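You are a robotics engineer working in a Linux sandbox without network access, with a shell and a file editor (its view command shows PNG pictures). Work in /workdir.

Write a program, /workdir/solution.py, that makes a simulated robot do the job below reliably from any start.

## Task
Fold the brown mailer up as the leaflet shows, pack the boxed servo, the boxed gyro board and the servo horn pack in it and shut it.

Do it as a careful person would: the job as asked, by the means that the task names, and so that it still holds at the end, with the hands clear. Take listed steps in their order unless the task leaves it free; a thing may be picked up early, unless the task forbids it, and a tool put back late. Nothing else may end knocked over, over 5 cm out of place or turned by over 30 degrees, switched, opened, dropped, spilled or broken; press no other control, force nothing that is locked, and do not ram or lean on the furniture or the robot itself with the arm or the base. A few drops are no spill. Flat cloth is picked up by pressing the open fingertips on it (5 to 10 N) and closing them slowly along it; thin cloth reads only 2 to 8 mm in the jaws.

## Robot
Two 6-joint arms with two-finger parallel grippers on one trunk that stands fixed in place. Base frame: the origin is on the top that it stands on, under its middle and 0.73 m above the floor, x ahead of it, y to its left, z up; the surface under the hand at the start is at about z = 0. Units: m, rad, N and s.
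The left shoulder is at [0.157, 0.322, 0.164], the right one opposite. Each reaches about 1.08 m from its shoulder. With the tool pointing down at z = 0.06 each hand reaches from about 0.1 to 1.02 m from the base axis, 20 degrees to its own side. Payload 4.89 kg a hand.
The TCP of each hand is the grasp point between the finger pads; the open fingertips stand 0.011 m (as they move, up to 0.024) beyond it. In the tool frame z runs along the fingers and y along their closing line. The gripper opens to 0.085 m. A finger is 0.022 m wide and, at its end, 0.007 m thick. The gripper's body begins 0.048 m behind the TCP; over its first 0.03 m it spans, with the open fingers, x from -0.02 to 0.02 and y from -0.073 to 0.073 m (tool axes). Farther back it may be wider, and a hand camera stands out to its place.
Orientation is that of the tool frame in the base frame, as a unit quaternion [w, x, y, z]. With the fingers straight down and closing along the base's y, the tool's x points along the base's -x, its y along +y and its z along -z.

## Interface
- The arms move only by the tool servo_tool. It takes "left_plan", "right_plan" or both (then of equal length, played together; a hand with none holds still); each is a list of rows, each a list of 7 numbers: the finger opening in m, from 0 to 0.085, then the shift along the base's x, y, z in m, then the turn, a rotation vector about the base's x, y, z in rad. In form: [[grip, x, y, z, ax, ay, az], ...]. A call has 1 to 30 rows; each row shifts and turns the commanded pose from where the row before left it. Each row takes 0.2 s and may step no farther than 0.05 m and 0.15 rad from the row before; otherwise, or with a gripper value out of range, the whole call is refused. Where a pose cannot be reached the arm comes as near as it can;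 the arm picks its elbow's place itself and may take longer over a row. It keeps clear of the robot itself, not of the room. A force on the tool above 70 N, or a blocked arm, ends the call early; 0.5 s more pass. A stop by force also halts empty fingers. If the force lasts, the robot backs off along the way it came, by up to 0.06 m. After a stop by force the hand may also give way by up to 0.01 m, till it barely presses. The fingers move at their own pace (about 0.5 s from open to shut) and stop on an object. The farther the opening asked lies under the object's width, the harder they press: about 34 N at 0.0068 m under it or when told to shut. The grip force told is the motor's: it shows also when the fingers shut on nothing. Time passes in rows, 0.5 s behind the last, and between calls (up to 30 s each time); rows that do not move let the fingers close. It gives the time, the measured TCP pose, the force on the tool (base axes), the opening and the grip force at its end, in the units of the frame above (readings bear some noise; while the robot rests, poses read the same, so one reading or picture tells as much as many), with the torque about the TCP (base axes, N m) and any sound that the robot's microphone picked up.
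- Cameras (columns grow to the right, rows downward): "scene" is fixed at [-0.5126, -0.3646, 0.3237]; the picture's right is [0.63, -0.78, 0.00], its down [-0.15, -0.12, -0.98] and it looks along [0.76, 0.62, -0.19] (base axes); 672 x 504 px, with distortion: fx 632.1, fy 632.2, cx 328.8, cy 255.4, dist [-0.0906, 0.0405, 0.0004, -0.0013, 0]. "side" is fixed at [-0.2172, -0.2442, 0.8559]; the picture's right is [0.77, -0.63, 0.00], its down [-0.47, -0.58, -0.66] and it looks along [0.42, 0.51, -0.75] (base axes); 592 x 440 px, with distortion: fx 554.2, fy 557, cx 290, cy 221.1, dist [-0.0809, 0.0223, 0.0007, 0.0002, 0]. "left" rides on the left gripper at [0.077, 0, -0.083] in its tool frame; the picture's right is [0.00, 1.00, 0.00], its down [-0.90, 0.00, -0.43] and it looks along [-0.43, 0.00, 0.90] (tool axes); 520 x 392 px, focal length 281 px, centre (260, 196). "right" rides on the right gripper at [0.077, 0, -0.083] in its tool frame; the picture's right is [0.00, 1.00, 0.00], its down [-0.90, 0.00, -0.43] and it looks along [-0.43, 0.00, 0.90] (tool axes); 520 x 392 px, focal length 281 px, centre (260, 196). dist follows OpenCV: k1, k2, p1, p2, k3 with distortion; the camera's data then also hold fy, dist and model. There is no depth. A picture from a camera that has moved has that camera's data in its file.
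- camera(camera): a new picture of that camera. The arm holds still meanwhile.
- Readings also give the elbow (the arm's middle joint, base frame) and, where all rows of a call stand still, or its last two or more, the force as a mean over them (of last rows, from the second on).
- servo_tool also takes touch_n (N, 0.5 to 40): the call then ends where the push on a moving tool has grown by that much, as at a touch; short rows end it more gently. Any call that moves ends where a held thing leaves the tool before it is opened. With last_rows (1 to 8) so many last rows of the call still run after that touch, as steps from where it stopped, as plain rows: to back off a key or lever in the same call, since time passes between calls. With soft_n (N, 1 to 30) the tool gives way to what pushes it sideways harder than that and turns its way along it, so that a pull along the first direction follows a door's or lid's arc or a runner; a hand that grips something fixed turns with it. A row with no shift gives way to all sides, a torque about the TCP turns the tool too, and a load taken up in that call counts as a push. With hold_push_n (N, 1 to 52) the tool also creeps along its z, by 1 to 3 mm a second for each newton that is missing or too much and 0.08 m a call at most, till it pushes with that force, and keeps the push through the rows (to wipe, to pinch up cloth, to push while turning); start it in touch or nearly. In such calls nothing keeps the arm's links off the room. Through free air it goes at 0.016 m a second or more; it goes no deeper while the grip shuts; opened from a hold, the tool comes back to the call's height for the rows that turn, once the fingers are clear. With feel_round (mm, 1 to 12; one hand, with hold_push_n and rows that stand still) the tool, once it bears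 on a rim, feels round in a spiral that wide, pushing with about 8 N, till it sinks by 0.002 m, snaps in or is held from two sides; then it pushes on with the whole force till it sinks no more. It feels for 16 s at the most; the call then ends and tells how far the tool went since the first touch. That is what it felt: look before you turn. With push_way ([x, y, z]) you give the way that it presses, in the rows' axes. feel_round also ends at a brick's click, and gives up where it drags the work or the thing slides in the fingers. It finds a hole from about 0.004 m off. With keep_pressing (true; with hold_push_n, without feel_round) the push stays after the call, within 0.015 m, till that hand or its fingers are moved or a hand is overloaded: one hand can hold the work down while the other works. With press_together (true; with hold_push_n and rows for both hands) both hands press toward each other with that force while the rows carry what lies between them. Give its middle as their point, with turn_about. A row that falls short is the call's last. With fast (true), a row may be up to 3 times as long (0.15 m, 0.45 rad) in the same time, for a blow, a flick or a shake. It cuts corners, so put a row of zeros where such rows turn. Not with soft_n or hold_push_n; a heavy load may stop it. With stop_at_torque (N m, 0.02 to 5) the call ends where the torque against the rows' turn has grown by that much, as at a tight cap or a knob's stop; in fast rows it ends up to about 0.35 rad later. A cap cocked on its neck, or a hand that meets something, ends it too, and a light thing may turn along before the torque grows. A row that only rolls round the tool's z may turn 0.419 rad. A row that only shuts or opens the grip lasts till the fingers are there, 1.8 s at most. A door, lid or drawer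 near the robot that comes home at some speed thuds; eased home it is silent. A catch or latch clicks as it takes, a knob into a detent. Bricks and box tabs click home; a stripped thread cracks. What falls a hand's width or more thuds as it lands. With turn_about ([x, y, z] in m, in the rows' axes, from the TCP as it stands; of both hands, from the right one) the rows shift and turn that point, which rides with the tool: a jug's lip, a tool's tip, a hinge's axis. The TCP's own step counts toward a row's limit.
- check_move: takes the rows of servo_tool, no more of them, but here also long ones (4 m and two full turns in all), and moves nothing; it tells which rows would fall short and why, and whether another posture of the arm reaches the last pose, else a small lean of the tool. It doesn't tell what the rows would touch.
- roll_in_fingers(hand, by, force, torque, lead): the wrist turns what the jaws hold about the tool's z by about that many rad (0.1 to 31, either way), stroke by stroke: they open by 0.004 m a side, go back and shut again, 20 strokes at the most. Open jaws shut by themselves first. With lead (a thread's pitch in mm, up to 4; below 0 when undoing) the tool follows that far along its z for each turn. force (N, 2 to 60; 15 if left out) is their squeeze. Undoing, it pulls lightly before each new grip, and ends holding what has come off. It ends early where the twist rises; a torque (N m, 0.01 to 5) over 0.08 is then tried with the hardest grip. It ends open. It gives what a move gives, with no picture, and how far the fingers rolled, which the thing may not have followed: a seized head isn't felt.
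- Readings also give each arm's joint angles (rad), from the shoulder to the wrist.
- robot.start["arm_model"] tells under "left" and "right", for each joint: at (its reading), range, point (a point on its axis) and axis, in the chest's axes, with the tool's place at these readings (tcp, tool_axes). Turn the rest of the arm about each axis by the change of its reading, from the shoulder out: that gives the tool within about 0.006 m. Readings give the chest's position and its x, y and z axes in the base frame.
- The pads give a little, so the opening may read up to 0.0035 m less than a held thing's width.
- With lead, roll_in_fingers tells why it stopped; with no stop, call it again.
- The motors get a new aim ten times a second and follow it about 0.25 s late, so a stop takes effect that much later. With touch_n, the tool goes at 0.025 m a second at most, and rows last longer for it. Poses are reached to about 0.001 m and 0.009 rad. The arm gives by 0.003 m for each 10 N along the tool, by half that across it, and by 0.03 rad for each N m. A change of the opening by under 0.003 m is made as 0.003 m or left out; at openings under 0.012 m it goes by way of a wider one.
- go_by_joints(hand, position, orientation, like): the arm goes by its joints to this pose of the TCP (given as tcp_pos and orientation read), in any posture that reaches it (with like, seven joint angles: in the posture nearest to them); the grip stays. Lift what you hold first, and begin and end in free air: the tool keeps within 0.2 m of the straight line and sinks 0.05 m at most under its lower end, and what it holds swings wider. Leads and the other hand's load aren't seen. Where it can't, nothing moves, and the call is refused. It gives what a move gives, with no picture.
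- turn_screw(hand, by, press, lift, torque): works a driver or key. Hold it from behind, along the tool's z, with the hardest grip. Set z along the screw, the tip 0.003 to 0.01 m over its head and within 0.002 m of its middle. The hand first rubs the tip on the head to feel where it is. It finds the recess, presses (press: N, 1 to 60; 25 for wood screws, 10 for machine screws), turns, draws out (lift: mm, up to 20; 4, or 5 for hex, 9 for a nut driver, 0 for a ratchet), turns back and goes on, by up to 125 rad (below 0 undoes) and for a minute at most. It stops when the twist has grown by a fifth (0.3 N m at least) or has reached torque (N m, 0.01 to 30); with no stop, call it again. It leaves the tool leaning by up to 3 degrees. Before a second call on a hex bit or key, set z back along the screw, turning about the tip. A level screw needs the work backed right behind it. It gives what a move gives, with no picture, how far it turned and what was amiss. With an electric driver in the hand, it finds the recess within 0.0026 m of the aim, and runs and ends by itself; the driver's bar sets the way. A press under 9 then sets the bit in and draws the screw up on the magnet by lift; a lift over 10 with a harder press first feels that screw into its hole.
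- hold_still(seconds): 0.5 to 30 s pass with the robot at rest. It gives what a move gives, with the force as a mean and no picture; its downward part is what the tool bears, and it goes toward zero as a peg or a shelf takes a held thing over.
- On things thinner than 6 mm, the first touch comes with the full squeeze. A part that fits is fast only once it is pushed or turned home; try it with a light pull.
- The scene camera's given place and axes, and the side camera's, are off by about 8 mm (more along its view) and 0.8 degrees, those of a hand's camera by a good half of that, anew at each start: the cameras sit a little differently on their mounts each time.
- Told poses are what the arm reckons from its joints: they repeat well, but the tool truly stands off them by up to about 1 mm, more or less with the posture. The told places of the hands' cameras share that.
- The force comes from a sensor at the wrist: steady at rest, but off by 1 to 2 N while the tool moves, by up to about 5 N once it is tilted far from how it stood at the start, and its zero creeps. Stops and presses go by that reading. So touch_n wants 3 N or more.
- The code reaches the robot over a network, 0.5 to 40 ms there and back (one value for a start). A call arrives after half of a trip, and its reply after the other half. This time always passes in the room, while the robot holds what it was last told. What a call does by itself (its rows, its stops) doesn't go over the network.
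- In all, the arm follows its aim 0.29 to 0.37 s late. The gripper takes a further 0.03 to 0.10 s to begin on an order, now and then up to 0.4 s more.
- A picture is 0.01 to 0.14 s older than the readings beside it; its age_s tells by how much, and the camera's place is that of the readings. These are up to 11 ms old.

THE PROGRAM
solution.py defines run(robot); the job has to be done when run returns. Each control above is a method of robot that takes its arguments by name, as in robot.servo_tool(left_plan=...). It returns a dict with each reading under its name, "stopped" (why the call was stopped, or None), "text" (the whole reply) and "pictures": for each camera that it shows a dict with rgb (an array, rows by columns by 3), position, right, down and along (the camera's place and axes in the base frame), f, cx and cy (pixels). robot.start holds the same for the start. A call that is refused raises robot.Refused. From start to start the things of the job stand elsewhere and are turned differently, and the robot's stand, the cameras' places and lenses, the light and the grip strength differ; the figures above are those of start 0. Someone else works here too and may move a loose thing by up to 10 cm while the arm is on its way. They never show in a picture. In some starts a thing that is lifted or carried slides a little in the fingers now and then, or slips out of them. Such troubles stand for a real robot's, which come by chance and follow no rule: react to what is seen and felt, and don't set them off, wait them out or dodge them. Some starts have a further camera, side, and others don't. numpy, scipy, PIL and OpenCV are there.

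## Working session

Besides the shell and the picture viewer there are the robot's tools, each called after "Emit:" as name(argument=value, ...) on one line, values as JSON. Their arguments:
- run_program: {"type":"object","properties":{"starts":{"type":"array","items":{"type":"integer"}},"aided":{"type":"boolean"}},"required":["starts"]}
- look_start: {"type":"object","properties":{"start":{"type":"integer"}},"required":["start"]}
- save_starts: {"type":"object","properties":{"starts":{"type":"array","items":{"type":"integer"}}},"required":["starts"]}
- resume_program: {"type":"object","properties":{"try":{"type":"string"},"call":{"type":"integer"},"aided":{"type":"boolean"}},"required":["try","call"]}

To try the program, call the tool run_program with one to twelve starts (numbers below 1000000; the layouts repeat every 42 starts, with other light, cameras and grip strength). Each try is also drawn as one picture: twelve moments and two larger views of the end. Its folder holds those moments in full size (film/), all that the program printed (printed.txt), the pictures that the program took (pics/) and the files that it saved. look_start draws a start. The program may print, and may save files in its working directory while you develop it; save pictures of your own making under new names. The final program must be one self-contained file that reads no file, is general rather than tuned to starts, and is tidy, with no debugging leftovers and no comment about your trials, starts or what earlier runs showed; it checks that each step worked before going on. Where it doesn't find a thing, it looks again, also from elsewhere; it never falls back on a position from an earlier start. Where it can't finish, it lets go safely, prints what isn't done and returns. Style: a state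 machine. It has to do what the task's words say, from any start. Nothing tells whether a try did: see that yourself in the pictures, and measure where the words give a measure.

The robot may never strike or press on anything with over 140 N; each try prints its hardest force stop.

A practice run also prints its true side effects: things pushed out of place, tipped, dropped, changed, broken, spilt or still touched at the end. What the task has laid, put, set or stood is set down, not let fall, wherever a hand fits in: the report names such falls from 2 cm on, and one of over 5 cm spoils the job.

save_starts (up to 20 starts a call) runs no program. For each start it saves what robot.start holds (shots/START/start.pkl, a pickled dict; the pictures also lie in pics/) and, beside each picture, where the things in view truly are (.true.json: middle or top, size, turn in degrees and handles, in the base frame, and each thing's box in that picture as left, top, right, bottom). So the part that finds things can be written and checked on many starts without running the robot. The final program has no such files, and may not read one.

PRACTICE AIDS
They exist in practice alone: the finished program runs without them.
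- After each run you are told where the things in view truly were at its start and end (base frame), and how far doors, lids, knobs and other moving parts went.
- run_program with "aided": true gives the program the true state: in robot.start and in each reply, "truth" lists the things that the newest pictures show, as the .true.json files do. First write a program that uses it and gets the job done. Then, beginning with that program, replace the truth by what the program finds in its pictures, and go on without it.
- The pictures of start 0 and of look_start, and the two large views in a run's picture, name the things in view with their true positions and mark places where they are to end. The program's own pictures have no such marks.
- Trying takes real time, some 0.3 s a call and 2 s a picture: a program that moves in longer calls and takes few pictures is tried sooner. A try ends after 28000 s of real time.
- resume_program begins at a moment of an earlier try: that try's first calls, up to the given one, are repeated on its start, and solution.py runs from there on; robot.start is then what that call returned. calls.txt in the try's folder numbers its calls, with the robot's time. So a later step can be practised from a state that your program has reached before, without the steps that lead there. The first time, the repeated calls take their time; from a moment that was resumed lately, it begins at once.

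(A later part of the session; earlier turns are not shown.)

```bash
cd /workdir && cat parts/pa_job.py
```

```text
# ---------------------------------------------------------------- the job

STANDING = 72.0
CREASE_TIME = 6.0
TABS = 2
# Where each part is set down across the mailer, and where it is pushed to.
BERTHS = {"servo horn pack": (26, 51), "boxed gyro board": (-26, -50), "boxed servo": (1, 1)}
MOST_TRIES = {"place_blank": 30, "recover": 25, "right_back": 15, "pack": 10, "seek": 8}


def ear_operation(folds, side, wall):
    strokes = back_ear_strokes if wall == "back" else front_ear_strokes
    return Operation(strokes(folds, side), front_holds(folds, side))


def side_operation(strokes, folds, side):
    return Operation(strokes(folds, side), front_holds(folds, side))


class Job(Worker):
    """A state machine: each state does one step, and what is then seen decides on the next state."""

    def __init__(self, robot):
        super().__init__(robot)
        self.done = set()
        self.station = None
        self.upset = self.cramped = False
        self.rightings = 0
        self.clicks = Counter()
        self.tries = Counter()

    @property
    def folds(self):
        return self.scene.mailer.folds

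    def next_state(self):
        """The first step that is not done, as its name and what it is about; None when all is done."""
        if self.upset:
            return "recover",
        if self.scene is None:
            return "search",
        if self.cramped:
            return "shift_mailer",
        folds = self.folds
        for name in PARTS:
            if name not in self.scene.parts and name not in self.done:
                return "seek", name
        if folds["front"] < 55:
            return ("raise_front",) if self.blank_suits(self.scene.mailer, 0.002) else ("place_blank",)
        if "back" not in self.done:
            return ("raise_back",) if folds["back"] < 62 else ("press_back",)
        sides = sorted(SIDES, key=lambda side: -SIDES[side] * np.cos(self.scene.mailer.yaw))
        for side, wall in itertools.product(sides, ("back", "front")):
            if folds[f"{side} {wall} ear"] < STANDING:
                return "fold_ear", side, wall
        for side in sorted(sides, key=lambda side: folds[side + " outer"] < 25):
            if side + " wall" not in self.done:
                if folds[side + " outer"] < 25:
                    return "lift_side", side
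                upright = folds["back"] > (87, 86, 84.5, 0)[self.rightings] and not is_rolled(folds, side)
                return ("roll_side", side) if upright or (self.rightings and is_rolled(folds, side)) else ("right_back", side)
        for name in BERTHS:
            if name not in self.done:
                return "pack", name
        if folds["back"] + folds["lid"] > 172:
            return None
        for side in sides:
            if side + " wing" not in self.done or folds[side + " wing"] < 82:
                return "fold_wing", side
        stiff = folds["flap"] < 40 and folds["lid"] < 25 and self.tries["bend_flap",] < 2
        return ("bend_flap",) if stiff else ("shut_lid",)

    def run(self):
        try:
            while state := self.next_state():
                self.step(state)
            print("The mailer is packed and shut.")
        except Trouble as trouble:
            print(f"The mailer is not finished: {trouble}. Done so far: {', '.join(sorted(self.done)) or 'nothing'}.")
        for action, *about in ([self.back_out], *([self.retire, hand] for hand in HANDS)):
            try:
                action(*about)
            except Trouble as trouble:
                print(f"While clearing off, {trouble}.")

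    def step(self, state):
        name, *about = state
        self.tries[state] += 1
        if self.tries[state] > MOST_TRIES.get(name, 5) or self.tries[NoWay, state] > 3 or self.tries[Knock, state] > 1:
            raise Trouble(f"the step '{' '.join(state)}' does not work")
        print(*state)
        try:
            getattr(self, name)(*about)
            self.upset, self.just_found = False, name == "recover"
        except Trouble as trouble:
            print(f"  {trouble}")
            self.tries[type(trouble), state] += 1
            self.upset = True
            if isinstance(trouble, NoWay) and name != "recover" and self.tries[NoWay, state] > 1:
                self.cramped = bool(self.scene) and self.folds["front"] > 55

    # states

    def recover(self):
        self.back_out()
        if self.scene:
            unlocked = [side + " outer" for side in SIDES if side + " wall" not in self.done and is_rolled(self.folds, side)]
            pictures = self.look(doubtful=unlocked + loose_folds(self.folds))
            for name in PARTS:
                self.note_packed(name, pictures)

    def note_packed(self, name, pictures):
        if all(is_rolled(self.folds, side) for side in SIDES) and lies_within(pictures, name, self.scene.mailer):
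            self.done.add(name)
            self.scene.parts.pop(name, None)

    def search(self):
        self.survey(FROM_ABOVE if self.tries["search",] % 2 else FROM_AROUND)

    def seek(self, name):
        self.find_part(name)

    def shift_mailer(self):
        """Tries another place for the mailer, where the arms found no way at this one."""
        self.cramped = False
        self.carry(self.wanted, elsewhere=True)
        self.look()

    def front_operation(self):
        return Operation(front_strokes(self.folds), base_holds(self.folds))

    @cached_property
    def back_stations(self):
        folds = self.folds | {"front": sprung_back(FRONT_TOP)}
        operations = [Operation(carrying_strokes(folds)), Operation(back_strokes(folds, FIRST_LIFT), side_holds(folds))]
        return list(itertools.islice(self.scene.stations(operations, Placed(BETWEEN_ARMS, self.scene.mailer.yaw), 0.03), 3))

    def blank_suits(self, blank, room=STATION_ROOM):
        """Whether the front wall can be raised there, and the mailer then be slid on by it to raise the back."""
        raised = Mailer(blank.centre, blank.yaw, {"front": sprung_back(FRONT_TOP)})
        return self.scene.fit(blank, self.front_operation(), room, room) and any(
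            self.scene.plan_carry(raised, station) for station in self.back_stations)

    def place_blank(self):
        """One push of the flat blank toward a place where both arms have room to raise the front wall."""
        scene = self.scene
        stations = filter(self.blank_suits, scene.stations([self.front_operation()], scene.mailer, 0.04))
        for station in itertools.chain(filter(None, [self.station]), itertools.islice(stations, 4)):
            plan = scene.plan_pushes(station, self.blank_suits)
            if plan:
                break
        else:
            raise NoWay("the blank cannot be pushed to a place with room for the arms")
        self.station = station
        self.clear_away(np.vstack([footprint(places[0], fit) for fit, places in plan]
                                  + [place.world(FLAT_CARD) for _, places in plan for place in places]))
        fit, places = plan[0]
        self.push_blank(fit)
        scene.mailer = places[-1]
        self.look()

    def crease(self, fit, step=0.008, seconds=CREASE_TIME):
        """Folds a panel beyond its place, keeps it there so that the crease sets, and tells where it should come back to."""
        self.play(fit.hand, fit.stroke.parts["fold"], step)
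        self.arms.wait(seconds)
        self.play(fit.hand, fit.stroke.parts["back"])
        self.leave(fit.hand, fit.stroke)
        return {name: angle for name, angle in fit.stroke.parts["leave"][-1][2].items() if angle != fit.stroke.folds[name]}

    def raise_panel(self, fit, force):
        """Finds a flat panel's edge by touch, works the fingers under it and folds it up."""
        hand, stroke, mailer = fit.hand, fit.stroke, self.scene.mailer
        self.approach(hand, stroke)
        if "walk" in stroke.parts:
            self.feel_down(hand, 0.016)
            inward = mailer.axes @ stroke.notes["inward"]
            self.arms.stand(hand, 16, hold_push_n=force, push_way=inward.tolist())
            offset = self.arms.pose(hand)[0] - mailer.place(stroke.parts["felt"][0][0])[0]
            if abs(offset @ inward) > 0.007:
                raise Trouble("the card's edge was not felt")
            self.play(hand, stroke.parts["walk"], shift=offset)
        return self.crease(fit)

    def raise_front(self):
        expected = self.raise_panel(self.prepare(self.front_operation()), 10)
        self.release()
        self.look(expected | {side + " front ear": -8.0 for side in SIDES}, ["front"])

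    def raise_back(self):
        """Raises the back wall by the flap's edge; where the arms lack room to do it at once, in two goes."""
        folds = self.folds
        operation = Operation(back_strokes(folds, BACK_LIFT), side_holds(folds))
        if folds["back"] < 30 and not self.scene.fit(self.scene.mailer, operation):
            operation = Operation(back_strokes(folds, FIRST_LIFT), side_holds(folds))
        self.look({"back": self.raise_panel(self.prepare(operation), 9)["back"] - 7}, ["back", "flap"])

    def press_back(self):
        count = self.tries["press_back",]
        fit = self.prepare(Operation(back_press_strokes(self.folds, 20 if count == 1 else 22), side_holds(self.folds)))
        self.approach(fit.hand, fit.stroke)
        self.crease(fit, 0.006)
        expected = {"back": 89.0, "front": 80.0} | {side + " back ear": -20.0 for side in SIDES}
        self.look(expected, [*expected, "flap"])
        if self.folds["back"] > (88, 86, 80)[min(count, 3) - 1]:
            self.done.add("back")

    def fold_ear(self, side, wall):
        later = [ear_operation(self.folds | {side + " back ear": 95}, side, "front")] if wall == "back" else []
        fit = self.prepare(ear_operation(self.folds, side, wall), *later)
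        self.approach(fit.hand, fit.stroke)
        self.crease(fit, 0.006)
        self.look({f"{side} {wall} ear": 92.0}, ["back", f"{side} {wall} ear"])

    def lift_side(self, side):
        if self.folds[side + " top"] > 20:
            raise NoWay(f"the {side} wall has fallen back outside the ears")
        lifted_folds = self.folds | {side + " outer": 40}
        fit = self.prepare(side_operation(lift_strokes, self.folds, side), side_operation(roll_strokes, lifted_folds, side),
                           side_operation(upright_strokes, lifted_folds, side))
        self.raise_panel(fit, 7)
        self.look({side + " outer": 40.0}, [side + " outer", *(name for name in loose_folds(self.folds) if name == "back")])

    def right_back(self, side):
        righting, rolling = (side_operation(strokes, self.folds, side) for strokes in (upright_strokes, roll_strokes))
        if not self.scene.fit(self.scene.mailer, rolling, 0.002):
            self.carry([rolling, righting])
        fit = self.prepare(righting, rolling)
        self.approach(fit.hand, fit.stroke)
        self.crease(fit, 0.006, 2 + 4 * self.rightings)
        self.rightings += 1
        self.look({"back": 87.0}, ["back", side + " wing"])

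    def roll_side(self, side):
        """Rolls the inner wall over the ears, draws it down till its tabs click, and presses it home."""
        fit = self.prepare(side_operation(roll_strokes, self.folds, side))
        hand, stroke, arms = fit.hand, fit.stroke, self.arms
        self.approach(hand, stroke)
        if not is_rolled(self.folds, side):
            self.clicks[side] = arms.clicks
        self.rightings = 0

        def clicks():
            return arms.clicks - self.clicks[side]

        self.play(hand, stroke.parts["fold"], 0.008)
        self.play(hand, stroke.parts["shut"], 0.005)
        arms.set_grip(hand, 0.0, 3)
        for _ in range(3):
            arms.set_grip(hand, PINCH_OPEN, 3)
            self.play(hand, stroke.parts["leave"][:1], 0.004, shift=0.003 * UP)
            arms.set_grip(hand, 0.007, 3)
            for _ in range(4):
                if clicks() < TABS:
                    arms.shift(hand, -0.003 * UP, 0.001)
            if clicks() >= TABS:
                break
        arms.set_grip(hand, PINCH_OPEN, 3)
        self.leave(hand, stroke)
        if not clicks():
            self.look(dict(zip(side_panels(side), (50.0, *SPRUNG_ROLL))), [side + " outer", "back", side + " wing"])
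            if not is_rolled(self.folds, side):
                return
            self.go(hand, self.scene.mailer.place(stroke.parts["leave"][-1][0]))
        self.play(hand, stroke.parts["seat"], 0.01)
        arms.shift(hand, -0.016 * UP, 0.002, touch_n=4)
        arms.stand(hand, 8, hold_push_n=20, push_way=[0, 0, -1])
        if clicks() < TABS:
            arms.stand(hand, 10, hold_push_n=32, push_way=[0, 0, -1])
        arms.shift(hand, 0.05 * UP)
        self.trails[hand] = []
        self.look(dict.fromkeys(boxed_in(side), 90.0), [side + " outer", "back"])
        self.tries["seat", side] += 1
        if is_rolled(self.folds, side) and clicks() + self.tries["seat", side] > TABS:
            self.done.add(side + " wall")

    def pack(self, name):
        scene = self.scene
        hands = [hand for hand in HANDS if scene.fit_grasp(scene.parts[name], packing_grasps(name), (hand,))]
        if not hands:
            self.park(name)
            return
        fit = self.prepare(Operation(packing_strokes(self.folds, name, *BERTHS[name]), hands=hands))
        grasp = scene.fit_grasp(scene.parts[name], packing_grasps(name), (fit.hand,))
        if not grasp:
            raise Trouble(f"the {name} is out of reach")
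        self.pick(name, grasp)
        hand, keys = fit.hand, fit.stroke.parts
        self.make_way(fit)
        self.go(hand, scene.mailer.place(keys["come"][0][0]))
        self.glance(hand)
        self.set_down(scene.mailer, keys["come"][:-1], keys["leave"][0][1])
        if "push" in keys:
            self.play(hand, keys["leave"][:1])
            self.play(hand, keys["push"][:1], 0.01)
            self.play(hand, keys["push"][1:], 0.008)
            self.trails[hand] = []
        else:
            self.leave(hand, fit.stroke)
        self.note_packed(name, self.look())

    def fold_wing(self, side):
        fit = self.prepare(side_operation(wing_strokes, self.folds, side))
        self.approach(fit.hand, fit.stroke)
        self.look(self.crease(fit))
        self.done.add(side + " wing")

    def bend_flap(self):
        holds = top_holds(self.folds)
        fit = self.prepare(Operation(flap_strokes(self.folds), holds), Operation(lid_strokes(lid_shape(self.folds, *FLAP_REST)), holds))
        self.approach(fit.hand, fit.stroke)
        self.arms.set_grip(fit.hand, fit.stroke.parts["fold"][0][1], 3)
        self.look(self.crease(fit, seconds=4), ["lid", "flap"])

    def shut_lid(self):
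        fit = self.prepare(Operation(lid_strokes(self.folds), top_holds(self.folds)))
        hand, keys = fit.hand, fit.stroke.parts
        self.approach(hand, fit.stroke)
        self.play(hand, keys["fold"], 0.005, touch_n=35)
        self.play(hand, keys["shut"], 0.005, touch_n=35)
        self.arms.shift(hand, -0.008 * UP, 0.002, touch_n=6)
        self.leave(hand, fit.stroke)
        self.release()
        self.look({"lid": 90.0, "flap": 90.0}, ["lid"])


def run(robot):
    Job(robot).run()
```

```bash
cd /workdir && cat parts/p9_work.py
```

```text
# ---------------------------------------------------------------- working

SKIMMING = 0.001


class Worker:
    """Carries strokes out, moves the mailer and the parts about, and keeps the scene up to date."""

    def __init__(self, robot):
        self.arms = Arms(robot)
        self.eyes = Eyes(self.arms)
        self.scene = None
        self.holder, self.hold = None, None
        self.carrier, self.load = None, None
        self.free_front = 0.0
        self.lost = {}
        self.wanted = ()
        self.trails = {hand: [] for hand in HANDS}
        self.rests = {hand: 0 for hand in HANDS}
        self.just_found = False

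    # moving

    def cloud(self):
        return self.scene.cloud() if self.scene else UNSEEN

    def travel(self, hand, pose):
        self.trails[hand] = []
        margins = (0.035, self.scene.inset) if hand == self.carrier else ()
        for _ in range(3):
            if not self.arms.travel(hand, pose, self.arms.surroundings(hand, self.cloud(), *margins)):
                break
            self.check_load()
            if self.arms.miss(hand, pose) < 0.006:
                return
        if self.scene and (joints := solve_joints(hand, pose)) is not None:
            self.scene.barred.append((hand, joints))
        raise NoWay(f"there is no free way for the {hand} hand")

    def rest(self, hand):
        pose = skeleton(hand, RESTS[self.rests[hand]])[0]
        if self.arms.miss(hand, pose) > 0.01:
            self.travel(hand, pose)

    def retire(self, hand):
        """Takes a hand to its waiting posture; where the other one bars the way, that one draws back first."""
        try:
            self.rest(hand)
        except NoWay:
            self.rests[other(hand)] = 0
            self.rest(other(hand))
            self.rest(hand)

    def make_way(self, fit):
        self.rests[other(fit.hand)] = fit.rest

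    def go(self, hand, pose, opening=None):
        """Takes a hand to a pose, with the other one out of the way unless it holds the mailer."""
        if self.holder != other(hand):
            self.retire(other(hand))
        if opening is not None:
            self.arms.grip[hand] = opening
        self.travel(hand, pose)

    def pass_keys(self, hand, keys, step, **options):
        """Goes through (pose, opening) keys and tells how many it passed; card that slips off the fingers does not stop it."""
        passed = 0
        for _ in range(8):
            poses, openings = zip(*keys[passed:])
            if self.arms.follow(hand, poses, step, None if hand == self.carrier else openings, **options):
                return len(keys)
            self.check_load()
            passed += int(np.argmin([self.arms.miss(hand, pose) + abs(self.arms.opening(hand) - opening) for pose, opening in keys[passed:]]))
            if "left the tool" not in self.arms.reading["stopped"]:
                break
            passed = min(passed + 1, len(keys) - 1)
        return passed

    def through(self, hand, keys, step, **options):
        """Goes through keys, and keeps them as the trail by which the hand can get out again."""
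        self.trails[hand] = self.trails[hand] or keys[:1]
        passed = self.pass_keys(hand, keys, step, **options)
        self.trails[hand] += keys[:passed]
        if passed < len(keys):
            raise Trouble(f"the {hand} hand was stopped")

    def play(self, hand, keys, step=0.02, frame=None, shift=0.0, **options):
        placed = [((frame or self.scene.mailer).place(pose), opening) for pose, opening, _ in keys]
        self.through(hand, [((place + shift, axes), opening) for (place, axes), opening in placed], step, **options)

    def feel_down(self, hand, depth, force=4):
        if self.arms.shift(hand, -depth * UP, 0.002, touch_n=force):
            raise Trouble(f"the {hand} hand felt nothing under it")

    def approach(self, hand, stroke, shift=0.0):
        """Comes to the start of a stroke on the mailer, with a last glance at it on the way."""
        pose, opening, _ = stroke.parts["come"][0]
        self.go(hand, self.scene.mailer.place(pose), opening)
        self.glance(hand)
        self.play(hand, stroke.parts["come"], shift=shift)

    def leave(self, hand, stroke):
        self.play(hand, stroke.parts["leave"], 0.025)
        self.trails[hand] = []

    def back_out(self):
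        """Puts down what is carried, and takes both hands out of the mailer the way they went in."""
        if self.carrier:
            self.put_aside()
        for hand in sorted(HANDS, key=lambda name: name == self.holder):
            if hand == self.holder:
                self.release()
            elif trail := self.trails[hand]:
                del trail[len(trail) - self.pass_keys(hand, trail[::-1], 0.012):]
                if trail:
                    raise Trouble(f"the {hand} hand is stuck")

    # looking

    def view(self, points, distance, slants, hands=HANDS, least=0.75):
        """A picture of the points from the best free place, or None; a hand that hides too many of them lets go."""
        if self.holder:
            neighbours = {other(self.holder): self.arms.body(self.holder)}
            share, hand, pose = self.eyes.best_view(neighbours, points, distance, slants, self.cloud())
            if share < least:
                self.release()
        if not self.holder:
            neighbours = {hand: RESTING[other(hand)][self.rests[other(hand)]] for hand in hands}
            share, hand, pose = self.eyes.best_view(neighbours, points, distance, slants, self.cloud())
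        if hand is None:
            return None
        try:
            self.go(hand, pose)
        except NoWay:
            return None
        return self.eyes.take(hand)

    def view_twice(self, hand, points, distance, slants):
        """A list of one pair of pictures taken a little apart, or an empty one."""
        first = self.view(points, distance, slants, (hand,))
        if not first:
            return []
        (place, axes), space = self.arms.aim[hand], self.arms.surroundings(hand, self.cloud())
        beside = [(place + 0.05 * heading(angle * DEG), axes) for angle in (135, 45, 225, 315)]
        self.arms.follow(hand, [max(beside, key=lambda pose: min(0.0, space.room(solve_joints(hand, pose))))] * 2, 0.03)
        return [(first, self.eyes.take(hand))]

    def survey(self, slants):
        """Finds the table, what stands on it, the flat mailer and the parts."""
        for hand in HANDS:
            self.arms.shift(hand, max(0.0, CLEAR_HEIGHT - self.arms.aim[hand][0][2]) * UP, 0.045)
        pairs, behind = [], []
        for hand in HANDS[::-1]:
            behind += self.view_twice(hand, BEHIND_SHOULDERS[hand], 0.42, FROM_AROUND)
            for spot in SURVEY[hand]:
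                pairs += self.view_twice(hand, np.array([*spot, 0.0]) + 0.28 * PATCH, SURVEY_HEIGHT, slants)
        pictures = [picture for pair in pairs for picture in pair]
        self.eyes.settle_colours(pictures)
        blank = self.eyes.find_blank(pictures)
        if blank is None:
            raise Trouble("the mailer is not in sight")
        standing = np.vstack([standing_points(*pair) for pair in pairs + behind])
        table = Scene(table_bounds(pictures[::2], blank), FAR_AWAY, blank)
        parts = {name: part for name in PARTS for part in [best_part(pictures, name, table)] if part}
        known = cKDTree(np.vstack([blank.cloud()] + [part.cloud() for part in parts.values()])[:, :2])
        standing = standing[(standing[:, 2] > 0.07) | (known.query(standing[:, :2])[0] > 0.015)]
        self.scene = Scene((table.low, table.high), obstacle_cloud(standing), blank)
        self.scene.parts = parts

    def glance(self, hand):
        """Makes sure, by a picture from where the hand is, that nobody has moved the mailer."""
        if not self.holder and not self.just_found:
            found = fit_mailer([self.eyes.take(hand)], self.scene.mailer, self.eyes.mounts, (14, 8, 4))
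            if found.count > 40 and (found.agreement < 0.25 or found.mailer.apart(self.scene.mailer) > 0.008):
                raise Trouble("the mailer is not where it was")

    def look(self, expected=None, doubtful=()):
        """Measures the mailer's place and the folds that should have come to the expected angles; gives the pictures."""
        belief = self.scene.mailer = self.scene.mailer.bent(expected or {})
        views = [FROM_ABOVE, *(from_aside(belief, *bearings) for bearings in ((45, 135), (225, 315), (0,), (180,)))]
        pictures = []
        for count, slants in enumerate(views, 1):
            pictures += filter(None, [self.view(belief.cloud()[::8], 0.42, slants, least=0.5 if pictures else 0.75)])
            if pictures and count in ((1, 3) if is_flat(belief.folds) and not doubtful else (3, 5)):
                mailer = self.eyes.measure(pictures, belief, doubtful or list(expected or ()))
                if mailer:
                    self.scene.mailer = mailer
                    return pictures
        raise Trouble("the mailer does not look as it should")

    def find_part(self, name):
        """Looks for a part where it was last, and then all over the table."""
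        last = self.scene.parts.pop(name, self.lost.pop(name, None))
        spots = [(last.centre[:2], 0.4)] if last else []
        spots += [(spot, 0.5) for hand in HANDS for spot in SURVEY[hand]]
        for slants in (FROM_ABOVE, FROM_AROUND):
            for spot, distance in spots:
                picture = self.view(np.array([*spot, 0.0]) + 0.4 * distance * PATCH, distance, slants)
                part = picture and best_part([picture], name, self.scene, last)
                if part:
                    self.scene.parts[name] = part
                    return part
        raise Trouble(f"the {name} is not in sight")

    # holding and moving the mailer

    def take_hold(self, hand, hold):
        if (hand, hold.spot) == (self.holder, self.hold and self.hold.spot):
            return
        self.release()
        mailer = self.scene.mailer
        if "press" in hold.notes:
            self.approach(hand, hold)
            self.arms.shift(hand, -0.02 * UP, 0.004, touch_n=5)
            self.arms.stand(hand, 6, hold_push_n=hold.notes["press"], keep_pressing=True, push_way=[0, 0, -1])
            held = self.arms.force(hand)[2] > 0.5 * hold.notes["press"]
        else:
            self.free_front = mailer.folds["front"]
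            self.approach(hand, hold, -0.049 * np.cos(self.free_front * DEG) * mailer.axes[:, 1])
            self.play(hand, hold.parts["hold"] * 3, 0.006)
            held = 0.0012 < self.arms.opening(hand) < 0.006
            self.scene.mailer = mailer.bent({"front": 90.0})
        self.holder, self.hold = hand, hold
        if not held:
            raise Trouble("the mailer is not held")

    def release(self):
        if self.holder:
            hand, keys = self.holder, self.hold.parts["come"]
            if "press" not in self.hold.notes and "front" in loose_folds(self.scene.mailer.folds):
                self.scene.mailer = self.scene.mailer.bent({"front": self.free_front})
            self.holder, self.hold = None, None
            self.arms.set_grip(hand, keys[0][1], 3)
            self.play(hand, keys[::-1], 0.03)
            self.trails[hand] = []

    def prepare(self, operation, *later):
        """A fit for an operation, with the mailer moved to where there is one and the parts out of the way."""
        scene, fit, self.wanted = self.scene, None, (operation, *later)
        if self.holder:
            kept = [hold for hold in operation.holds if hold.spot == self.hold.spot]
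            fit = kept and scene.fit(scene.mailer, Operation(operation.strokes, kept, (other(self.holder),)), 0.003)
        fit = fit or scene.fit(scene.mailer, operation)
        if not fit:
            self.carry(self.wanted)
            fit = scene.fit(scene.mailer, operation, -0.004)
            if not fit:
                raise NoWay("the arms have no room")
        self.clear_away(footprint(scene.mailer, fit, operation.card))
        if fit.hold:
            self.take_hold(other(fit.hand), fit.hold)
        else:
            self.release()
        self.make_way(fit)
        return fit

    def carry(self, operations, elsewhere=False):
        """Slides the mailer, held by its front wall, to the nearest place that suits the operations."""
        self.release()
        scene = self.scene
        jammed = [part for part in scene.parts.values() if not scene.fit_grasp(part, any_grasps(part.name))]
        plan = scene.beset_by(jammed).plan_move(operations, jammed, 0.07 * elsewhere)
        if plan is None:
            raise NoWay("there is no place with room for the arms")
        fit, places = plan
        low = card_dots(scene.mailer.folds)
        self.clear_away(np.vstack([place.world(low[low[:, 2] < 30]) for place in places]), jammed)
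        self.make_way(fit)
        self.take_hold(fit.hand, fit.stroke)
        grip = fit.stroke.parts["hold"][0][0]
        arrived = self.arms.follow(fit.hand, [place.place(grip) for place in places], 0.014)
        stand = min(places, key=lambda place: self.arms.miss(fit.hand, place.place(grip)))
        scene.mailer = Mailer(stand.centre, stand.yaw, scene.mailer.folds)
        if not arrived or not self.arms.squeezes(fit.hand):
            raise Trouble("the mailer did not come along")
        self.release()

    def push_blank(self, fit):
        hand, stroke = fit.hand, fit.stroke
        self.make_way(fit)
        self.approach(hand, stroke)
        self.feel_down(hand, 0.016)
        keys = stroke.parts["push"]
        table = self.arms.pose(hand)[0][2] - keys[0][0][0][2]
        self.arms.shift(hand, SKIMMING * UP)
        self.play(hand, keys, 0.01, shift=(table + SKIMMING) * UP, touch_n=25)
        self.leave(hand, stroke)

    # handling the parts

    def clear_away(self, busy, spared=()):
        """Parks the parts that lie in the way."""
        tree = cKDTree(busy[:, :2])
        for name, part in list(self.scene.parts.items()):
            if part not in spared and tree.query(part.cloud()[:, :2])[0].min() < 0.025:
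                self.park(name, busy)

    def park(self, name, busy=FAR_AWAY):
        self.release()
        plan = self.scene.plan_parking(self.scene.parts[name], busy)
        if plan is None:
            raise NoWay(f"the {name} cannot be moved")
        grasp, *parking = plan
        self.pick(name, grasp)
        self.set_on_table(*parking)

    def pick(self, name, grasp):
        hand, keys, span = grasp.hand, grasp.stroke.parts["come"], grasp.stroke.notes["span"]
        expected = self.scene.parts[name]
        self.make_way(grasp)
        self.go(hand, expected.place(keys[0][0]), keys[0][1])
        part = best_part([self.eyes.take(hand)], name, self.scene, expected)
        if part is None or np.linalg.norm(part.centre - expected.centre) > 0.02:
            self.find_part(name)
            raise Trouble(f"the {name} has been moved")
        self.scene.parts[name] = part
        if not self.scene.fit_grasp(part, [grasp.stroke], (hand,)):
            raise Trouble(f"the {name} lies out of this grasp's reach")
        self.play(hand, keys, frame=part)
        self.arms.set_grip(hand, span - 0.004, 4)
        if not self.arms.squeezes(hand) or not -0.005 < self.arms.opening(hand) - span < 0.009:
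            self.lose(name, part)
            raise Trouble(f"the {name} is not in the fingers")
        self.carrier, self.load = hand, (name, grasp.stroke)
        del self.scene.parts[name]
        self.play(hand, keys[::-1], frame=part)
        self.check_load()

    def lose(self, name, near):
        """Notes that a part has to be looked for, and where first."""
        self.scene.parts.pop(name, None)
        self.lost[name] = near

    def check_load(self):
        """Notes where a part has slipped out of the fingers."""
        hand = self.carrier
        if hand and not self.arms.squeezes(hand):
            name = self.load[0]
            self.carrier, self.load, self.trails[hand] = None, None, self.trails[hand][:1]
            self.lose(name, Part(name, self.arms.tip(hand), 0.0))
            raise Trouble(f"the {name} has slipped out")

    def set_down(self, frame, keys, opening):
        """Lowers the carried part along the keys till it bears, and lets go of it."""
        hand = self.carrier
        self.play(hand, keys, frame=frame)
        self.arms.shift(hand, -0.022 * UP, 0.002, touch_n=3)
        self.check_load()
        self.carrier, self.load = None, None
        self.arms.set_grip(hand, opening, 3)

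    def set_on_table(self, place, fit):
        hand, (name, stroke) = self.carrier, self.load
        first, _, (last, opening, folds) = keys = stroke.parts["come"]
        self.make_way(fit)
        self.go(hand, place.place(first[0]))
        self.set_down(place, [first, ((last[0] + 0.012 * UP, last[1]), opening, folds)], opening)
        self.scene.parts[name] = place
        self.play(hand, keys[-2::-1], frame=place)
        self.trails[hand] = []

    def put_aside(self):
        """Sets the carried part down on the nearest free place of the table."""
        hand, (name, stroke) = self.carrier, self.load
        self.through(hand, self.trails[hand][:1] or [(self.arms.pose(hand), 0.0)], 0.012)
        parking = self.scene.free_place(Part(name, self.arms.tip(hand), 0.0), hand, stroke, FAR_AWAY)
        if parking is None:
            raise Trouble(f"there is no free place for the {name}")
        self.set_on_table(*parking)
```

```bash
cd /workdir && cat parts/p2_arms.py
```

```text
# ---------------------------------------------------------------- the arms' build

SHOULDER = np.array([0.06, -0.42, 0.164])
MIRROR = np.diag([1.0, -1.0, 1.0])
UPPER_ARM, FOREARM, WRIST_SIDE, WRIST_LINK, TOOL_LENGTH = 0.425, 0.392, 0.134, 0.1, 0.242
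JOINT_LOW = np.array([-2.9, -1.55, 0.2, -1.05, 0.3, -2.98])
JOINT_HIGH = np.array([2.9, 1.85, 2.8, 4.65, 2.84, 2.98])
CAMERA_PLACE = np.array([0.077, 0.0, -0.083])
CAMERA_AXES = np.column_stack([[0, 1, 0], unit([-0.9026, 0, -0.4305]), unit([-0.4305, 0, 0.9026])])
WIDE_OPEN = 0.085


def foot_of(hand):
    return SHOULDER * [1, -1 if hand == "left" else 1, 0]


def tip_length(opening):
    """How far the fingertips stand beyond the TCP."""
    return np.sqrt(0.0575 ** 2 - (opening / 2 - 0.0057) ** 2) - 0.033


def tip_pose(tip, axes, opening=0.0):
    """The TCP pose that puts the middle between the fingertips at tip."""
    return np.asarray(tip) - axes[:, 2] * tip_length(opening), axes


def solve_joints(hand, pose):
    """Joint angles for a TCP pose with the elbow up, or None."""
    place, axes = pose
    if hand == "left":
        place, axes = MIRROR @ place, MIRROR @ axes @ MIRROR
    z = axes[:, 2]
    wrist = place - TOOL_LENGTH * z - SHOULDER
    reach = np.hypot(wrist[0], wrist[1])
    if reach < WRIST_SIDE + 0.03:
        return None
    pan = wrap(np.arctan2(wrist[1], wrist[0]) - np.arcsin(WRIST_SIDE / reach))
    ahead, aside = heading(pan), heading(pan + np.pi / 2)
    bend = np.arccos(np.clip(z @ aside, -0.999, 0.999))
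    link = np.cross(z, aside) / np.sin(bend)
    end = wrist - WRIST_LINK * link
    out, high = end @ ahead, end[2]
    cosine = (out ** 2 + high ** 2 - UPPER_ARM ** 2 - FOREARM ** 2) / (2 * UPPER_ARM * FOREARM)
    if abs(cosine) > 1:
        return None
    elbow = np.arccos(cosine)
    lift = np.arctan2(out, high) - np.arctan2(FOREARM * np.sin(elbow), UPPER_ARM + FOREARM * cosine)
    pitch = (lift + elbow - np.arctan2(-link[2], link @ ahead) + 1.335) % (2 * np.pi) - 1.335
    roll = np.arctan2(np.cross(axes[:, 0], link) @ z, -link @ axes[:, 0])
    joints = np.array([pan, lift, elbow, pitch, bend, roll])
    return joints if np.all((joints > JOINT_LOW) & (joints < JOINT_HIGH)) else None


def skeleton(hand, joints):
    """The TCP pose, and the rows shoulder, sideways axis, elbow, forearm's end, wrist centre."""
    pan, lift, elbow, pitch, bend, roll = joints
    ahead, aside = heading(pan), heading(pan + np.pi / 2)

    def raised(angle):
        return np.sin(angle) * ahead + np.cos(angle) * UP

    middle = SHOULDER + UPPER_ARM * raised(lift)
    end = middle + FOREARM * raised(lift + elbow)
    link = raised(lift + elbow - pitch + np.pi / 2)
    across = raised(lift + elbow - pitch + np.pi)
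    wrist = end + WRIST_SIDE * aside + WRIST_LINK * link
    z = np.cos(bend) * aside + np.sin(bend) * across
    normal = np.sin(bend) * aside - np.cos(bend) * across
    x = -np.cos(roll) * link + np.sin(roll) * normal
    y = np.sin(roll) * link + np.cos(roll) * normal
    place, axes = wrist + TOOL_LENGTH * z, np.column_stack([x, y, z])
    bones = np.array([SHOULDER, aside, middle, end, wrist])
    if hand == "left":
        return (MIRROR @ place, MIRROR @ axes @ MIRROR), bones @ MIRROR
    return (place, axes), bones


def balls(a, b, radius, step):
    centres = dots(a, b, step)
    return np.column_stack([centres, np.full(len(centres), radius)])


@lru_cache(maxsize=None)
def hand_balls(opening_mm):
    """The gripper and its camera as balls (x, y, z, radius) in the tool frame."""
    half, tip = opening_mm * MM / 2, tip_length(opening_mm * MM)
    swing = 0.699 - np.arcsin((half - 0.0057) / 0.0575)
    crank = (0.0306 + 0.0317 * np.cos(swing - 0.119), -0.0835 + 0.0317 * np.sin(swing - 0.119))
    knuckle = (half + 0.0255, tip - 0.051)
    parts = [balls((0, 0, -0.138), (0, 0, -0.102), 0.0385, 0.018),
             balls((0.083, -0.011, -0.093), (0.083, 0.011, -0.093), 0.018, 0.011),
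             balls((0.05, 0, -0.1), (0.05, 0, -0.12), 0.018, 0.02)]
    parts += [balls((-0.042, y, -0.09), (-0.042, y, -0.11), 0.015, 0.02) for y in (-0.01, 0.01)]
    for x, a, b, radius in (
            (0.007, (half + 0.0035, tip - 0.004), (half + 0.0035, tip - 0.036), 0.004),
            (0.006, (half + 0.006, tip - 0.036), knuckle, 0.007),
            (0.006, knuckle, crank, 0.007),
            (0.006, crank, (0.0306, -0.0835), 0.008),
            (0.012, (0.0132, -0.0775), (half + 0.0065, tip - 0.0445), 0.0075)):
        parts += [balls((u * x, v * a[0], a[1]), (u * x, v * b[0], b[1]), radius, 0.011)
                  for u in (-1, 1) for v in (-1, 1)]
    return np.vstack(parts)


def place_hand(pose, opening):
    shape = hand_balls(round(opening / MM))
    return np.column_stack([pose[0] + shape[:, :3] @ pose[1].T, shape[:, 3]])


def spread(a, b, radius, count):
    share = np.linspace(0, 1, count)[:, None]
    return np.hstack([a + share * (b - a), np.full((count, 1), radius)])


class Body:
    """One arm in one posture, as groups of balls."""

    def __init__(self, hand, joints, opening):
        pose, (shoulder, aside, middle, end, wrist) = skeleton(hand, joints)
        z = pose[1][:, 2]
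        self.joints, self.place = joints, pose[0]
        self.outreach = np.cross(wrist - shoulder, aside)[2] * (1 if hand == "right" else -1)
        swinging = np.vstack([spread(shoulder + 0.038 * aside, shoulder + 0.158 * aside, 0.061, 5),
                              spread(shoulder + 0.138 * aside, middle + 0.138 * aside, 0.052, 14)])
        self.upper = np.vstack([spread(shoulder - 0.1 * UP, shoulder + 0.02 * UP, 0.061, 5), swinging])
        self.fore = np.vstack([spread(middle + 0.027 * aside, middle + 0.147 * aside, 0.056, 5),
                               spread(middle + 0.007 * aside, end + 0.007 * aside, 0.041, 14)])
        self.wrist = np.vstack([spread(end - 0.013 * aside, end + WRIST_SIDE * aside, 0.041, 7),
                                spread(end + WRIST_SIDE * aside, wrist, 0.041, 5),
                                spread(wrist - 0.02 * z, wrist + 0.1 * z, 0.041, 6)])
        bend = end + WRIST_SIDE * aside
        housings = [(*end, 0.058), (*(bend + 0.17 * (bend - wrist)), 0.044)]
        self.hand = place_hand(pose, opening)
        self.links = np.vstack([self.fore, self.wrist])
        self.moving = np.vstack([self.links, self.hand])
        self.arm = np.vstack([self.upper, self.links, housings])
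        self.whole = np.vstack([self.upper, self.moving])
        self.swept = np.vstack([swinging, self.moving, housings])

    def gaps(self):
        """The room to itself, the pole, the table and the walls, beyond the margins to keep."""
        flat, radii = self.whole[:, :2], self.whole[:, 3:]
        return {
            "joints": 0.15 * np.minimum(self.joints - JOINT_LOW, JOINT_HIGH - self.joints).min() - 0.01,
            "outreach": self.outreach - 0.11,
            "itself": min(gap(np.vstack([self.wrist, self.hand]), self.upper) - 0.04, gap(self.hand, self.fore) - 0.02),
            "pole": gap(self.moving, POLE) - 0.008,
            "table": (self.links[:, 2] - self.links[:, 3]).min() - 0.02,
            "room": min((flat - radii - ROOM_LOW).min(), (ROOM_HIGH - flat - radii).min()),
        }

    def gaps_to(self, near):
        return {
            "arm": min(gap(self.whole, near.upper) - 0.04, gap(self.upper, near.moving) - 0.04,
                       gap(self.moving, near.links) - 0.025, gap(self.links, near.hand) - 0.025),
            "hand": gap(self.hand, near.hand) - 0.008,
        }


def gap(a, b):
    return (cdist(a[:, :3], b[:, :3]) - a[:, 3:] - b[:, 3]).min()


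def clearance(tree, shape):
    """The room between balls and a tree of points."""
    return min(1.0, (tree.query(shape[:, :3], distance_upper_bound=0.15)[0] - shape[:, 3]).min())


POLE = np.vstack([balls((0, 0, 0.01), (0, 0, 0.065), 0.056, 0.02), balls((0, 0, 0.1), (-0.167, 0, 0.8), 0.028, 0.02)])
ROOM_LOW, ROOM_HIGH = np.array([-0.24, -0.92]), np.array([0.665, 0.8])


# Postures in which an arm waits: facing ahead, inward or outward.
RESTS = np.array([(pan, lift, elbow, lift + elbow, np.pi / 2, 0.0)
                  for pan, lift, elbow in ((-0.1, -0.3, 1.25), (1.25, -0.55, 1.42), (-1.0, -0.45, 1.33))])
RESTING = {hand: [Body(hand, joints, WIDE_OPEN) for joints in RESTS] for hand in HANDS}
SWINGING = np.vstack([Body(hand, RESTS[0] + [pan, 0.3, 0, 0, 0, 0], WIDE_OPEN).upper[5:13]
                      for hand in HANDS for pan in (0.0, 0.3, 0.6, 0.9, 1.2)])
JOINT_WEIGHT = np.array([0.7, 0.7, 0.55, 0.3, 0.28, 0.1])


class Surroundings:
    """Tells how much room a travelling arm has, beyond the margins that it should keep."""

    def __init__(self, hand, opening, neighbour, cloud, margin=0.02, inset=None):
        self.hand, self.opening, self.neighbour, self.margin, self.inset = hand, opening, neighbour, margin, inset
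        self.tree = cKDTree(cloud)

    def gaps(self, joints):
        body = Body(self.hand, joints, self.opening)
        return {**body.gaps(), **body.gaps_to(self.neighbour),
                "low": (body.hand[:, 2] - body.hand[:, 3]).min() - self.margin,
                "things": min(clearance(self.tree, body.moving) - self.margin, clearance(self.tree, body.swept) - 0.012),
                "over the table": self.inset(body.place) - 0.05 if self.inset else 1.0}

    def room(self, joints):
        return -1.0 if joints is None else min(self.gaps(joints).values())


def line(a, b, weights, step):
    return np.linspace(a, b, int(np.linalg.norm((b - a) * weights) / step) + 2)


def plan_path(gaps, start, goal, weights, low, high, rounds):
    """States that lead from start to goal with no gap shut (two trees grown together), or None."""
    rng = np.random.default_rng(1)
    at_goal = gaps(goal)
    allowed = {name: min(0.0, value - 0.001, at_goal[name] - 0.001) for name, value in gaps(start).items()}

    def clear(state):
        return all(value >= allowed.get(name, 0.0) for name, value in gaps(state).items())

    def free(a, b):
        return all(clear(state) for state in rng.permutation(line(a, b, weights, 0.012)[1:]))

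    def grow(tree, aim, far):
        distances = np.linalg.norm((np.array([node for node, _ in tree]) - aim) * weights, axis=1)
        nearest = int(np.argmin(distances))
        node = tree[nearest][0]
        new = node + min(1.0, far / max(distances[nearest], 1e-6)) * (aim - node)
        if not free(node, new):
            return None
        tree.append((new, nearest))
        return new

    def branch(tree):
        nodes, index = [], len(tree) - 1
        while index is not None:
            node, index = tree[index]
            nodes.append(node)
        return nodes

    if free(start, goal):
        return [start, goal]
    trees = [[(start, None)], [(goal, None)]]
    for count in range(rounds):
        new = grow(trees[count % 2], rng.uniform(low, high), 0.12)
        if new is not None and grow(trees[1 - count % 2], new, np.inf) is not None:
            path = branch(trees[0])[::-1] + branch(trees[1])[1:]
            break
    else:
        return None
    path = [path[0]] + [state for a, b in zip(path, path[1:]) for state in line(a, b, weights, 0.06)[1:]]
    short = [start]
    while len(path) > 1:
        skip = next(k for k in range(len(path) - 1, 0, -1) if k == 1 or free(path[0], path[k]))
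        path = path[skip:]
        short.append(path[0])
    return short


def plan_travel(space, start, goal):
    """TCP poses that take an arm from one posture to another through free space, or None."""
    if min(Body(space.hand, goal, space.opening).gaps_to(space.neighbour).values()) < -0.008:
        return None
    slack = np.array([0.4, 0.6, 0.6, 0.6, 0.5, 0.6])
    low = np.maximum(np.minimum(start, goal) - slack, JOINT_LOW)
    high = np.minimum(np.maximum(start, goal) + slack, JOINT_HIGH)
    path = plan_path(space.gaps, start, goal, JOINT_WEIGHT, low, high, 2000)
    return path and [skeleton(space.hand, joints)[0]
                     for a, b in zip(path, path[1:]) for joints in (*line(a, b, JOINT_WEIGHT, 0.035)[1:], b)]


# ---------------------------------------------------------------- driving the arms

class Arms:
    """Moves the hands and keeps the newest readings."""

    def __init__(self, robot):
        self.robot = robot
        self.reading = robot.start
        self.grip = {hand: WIDE_OPEN for hand in HANDS}
        self.aim = {hand: self.pose(hand) for hand in HANDS}
        self.clicks = 0

    def keep(self, reading):
        self.reading = reading
        self.clicks += sum(row.count("click") for row in reading["text"].splitlines() if row.startswith("heard"))

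    def pose(self, hand):
        w, x, y, z = self.reading[hand + "_orientation"]
        return np.array(self.reading[hand + "_tcp_pos"]), Rotation.from_quat([x, y, z, w]).as_matrix()

    def opening(self, hand):
        return float(np.clip(self.reading[hand + "_opening"], 0.0, WIDE_OPEN))

    def tip(self, hand):
        place, axes = self.pose(hand)
        return place + axes[:, 2] * tip_length(self.opening(hand))

    def force(self, hand):
        return np.array(self.reading[hand + "_wrist_force"])

    def squeezes(self, hand):
        return self.reading[hand + "_finger_force"] > 3

    def joints(self, hand):
        return np.delete(self.reading[hand + "_joint angles"], 2)

    def body(self, hand):
        return Body(hand, self.joints(hand), self.opening(hand))

    def play(self, hand, rows, **options):
        """Runs rows of (opening, shift, turn); tells whether they ran without a stop."""
        plan = [[float(opening), *map(float, shift), *map(float, rotvec)] for opening, shift, rotvec in rows]
        for first in range(0, len(plan), 30):
            try:
                self.keep(self.robot.servo_tool(**{hand + "_plan": plan[first:first + 30]}, **options))
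            except self.robot.Refused as refusal:
                self.aim[hand] = self.pose(hand)
                raise Trouble(f"a move was refused: {refusal}") from refusal
            if self.reading["stopped"] or "hold_push_n" in options:
                self.aim[hand] = self.pose(hand)
            if self.reading["stopped"]:
                return False
        return True

    def follow(self, hand, poses, step=0.02, openings=None, **options):
        """Goes through the poses in straight rows of at most this step."""
        rows, (place, axes) = [], self.aim[hand]
        for index, pose in enumerate(poses):
            if openings is not None:
                self.grip[hand] = openings[index]
            shift, rotvec = pose[0] - place, turn_between(axes, pose[1])
            count = int(max(np.linalg.norm(shift) / step, np.linalg.norm(rotvec) / min(0.14, 12 * step))) + 1
            rows += [(self.grip[hand], shift / count, rotvec / count)] * count
            place, axes = self.aim[hand] = pose
        return self.play(hand, rows, **options)

    def shift(self, hand, by, step=0.02, **options):
        place, axes = self.aim[hand]
        return self.follow(hand, [(place + by, axes)], step, **options)

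    def stand(self, hand, rows=2, **options):
        return self.play(hand, [(self.grip[hand], np.zeros(3), np.zeros(3))] * rows, **options)

    def set_grip(self, hand, opening, rows=2):
        if abs(opening - self.grip[hand]) > 1e-4:
            self.grip[hand] = opening
            self.stand(hand, rows)

    def miss(self, hand, pose):
        place, axes = self.pose(hand)
        return np.linalg.norm(place - pose[0]) + 0.1 * np.linalg.norm(turn_between(axes, pose[1]))

    def wait(self, seconds):
        self.keep(self.robot.hold_still(seconds=float(seconds)))

    def surroundings(self, hand, cloud, *margins):
        return Surroundings(hand, max(self.opening(hand), self.grip[hand]), self.body(other(hand)), cloud, *margins)

    def travel(self, hand, pose, space):
        """Goes toward a pose along a planned way through free space, if there is one; tells whether it set out."""
        goal = solve_joints(hand, pose)
        poses = None if goal is None else plan_travel(space, self.joints(hand), goal)
        if poses is None:
            return False
        self.aim[hand] = self.pose(hand)
        if not self.follow(hand, poses, 0.048) and "left the tool" not in self.reading["stopped"]:
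            passed = int(np.argmin([self.miss(hand, step) for step in poses]))
            self.follow(hand, [self.pose(hand), *poses[:passed][:-4:-1]])
            raise Knock(f"the {hand} arm met something on its way")
        return True
```

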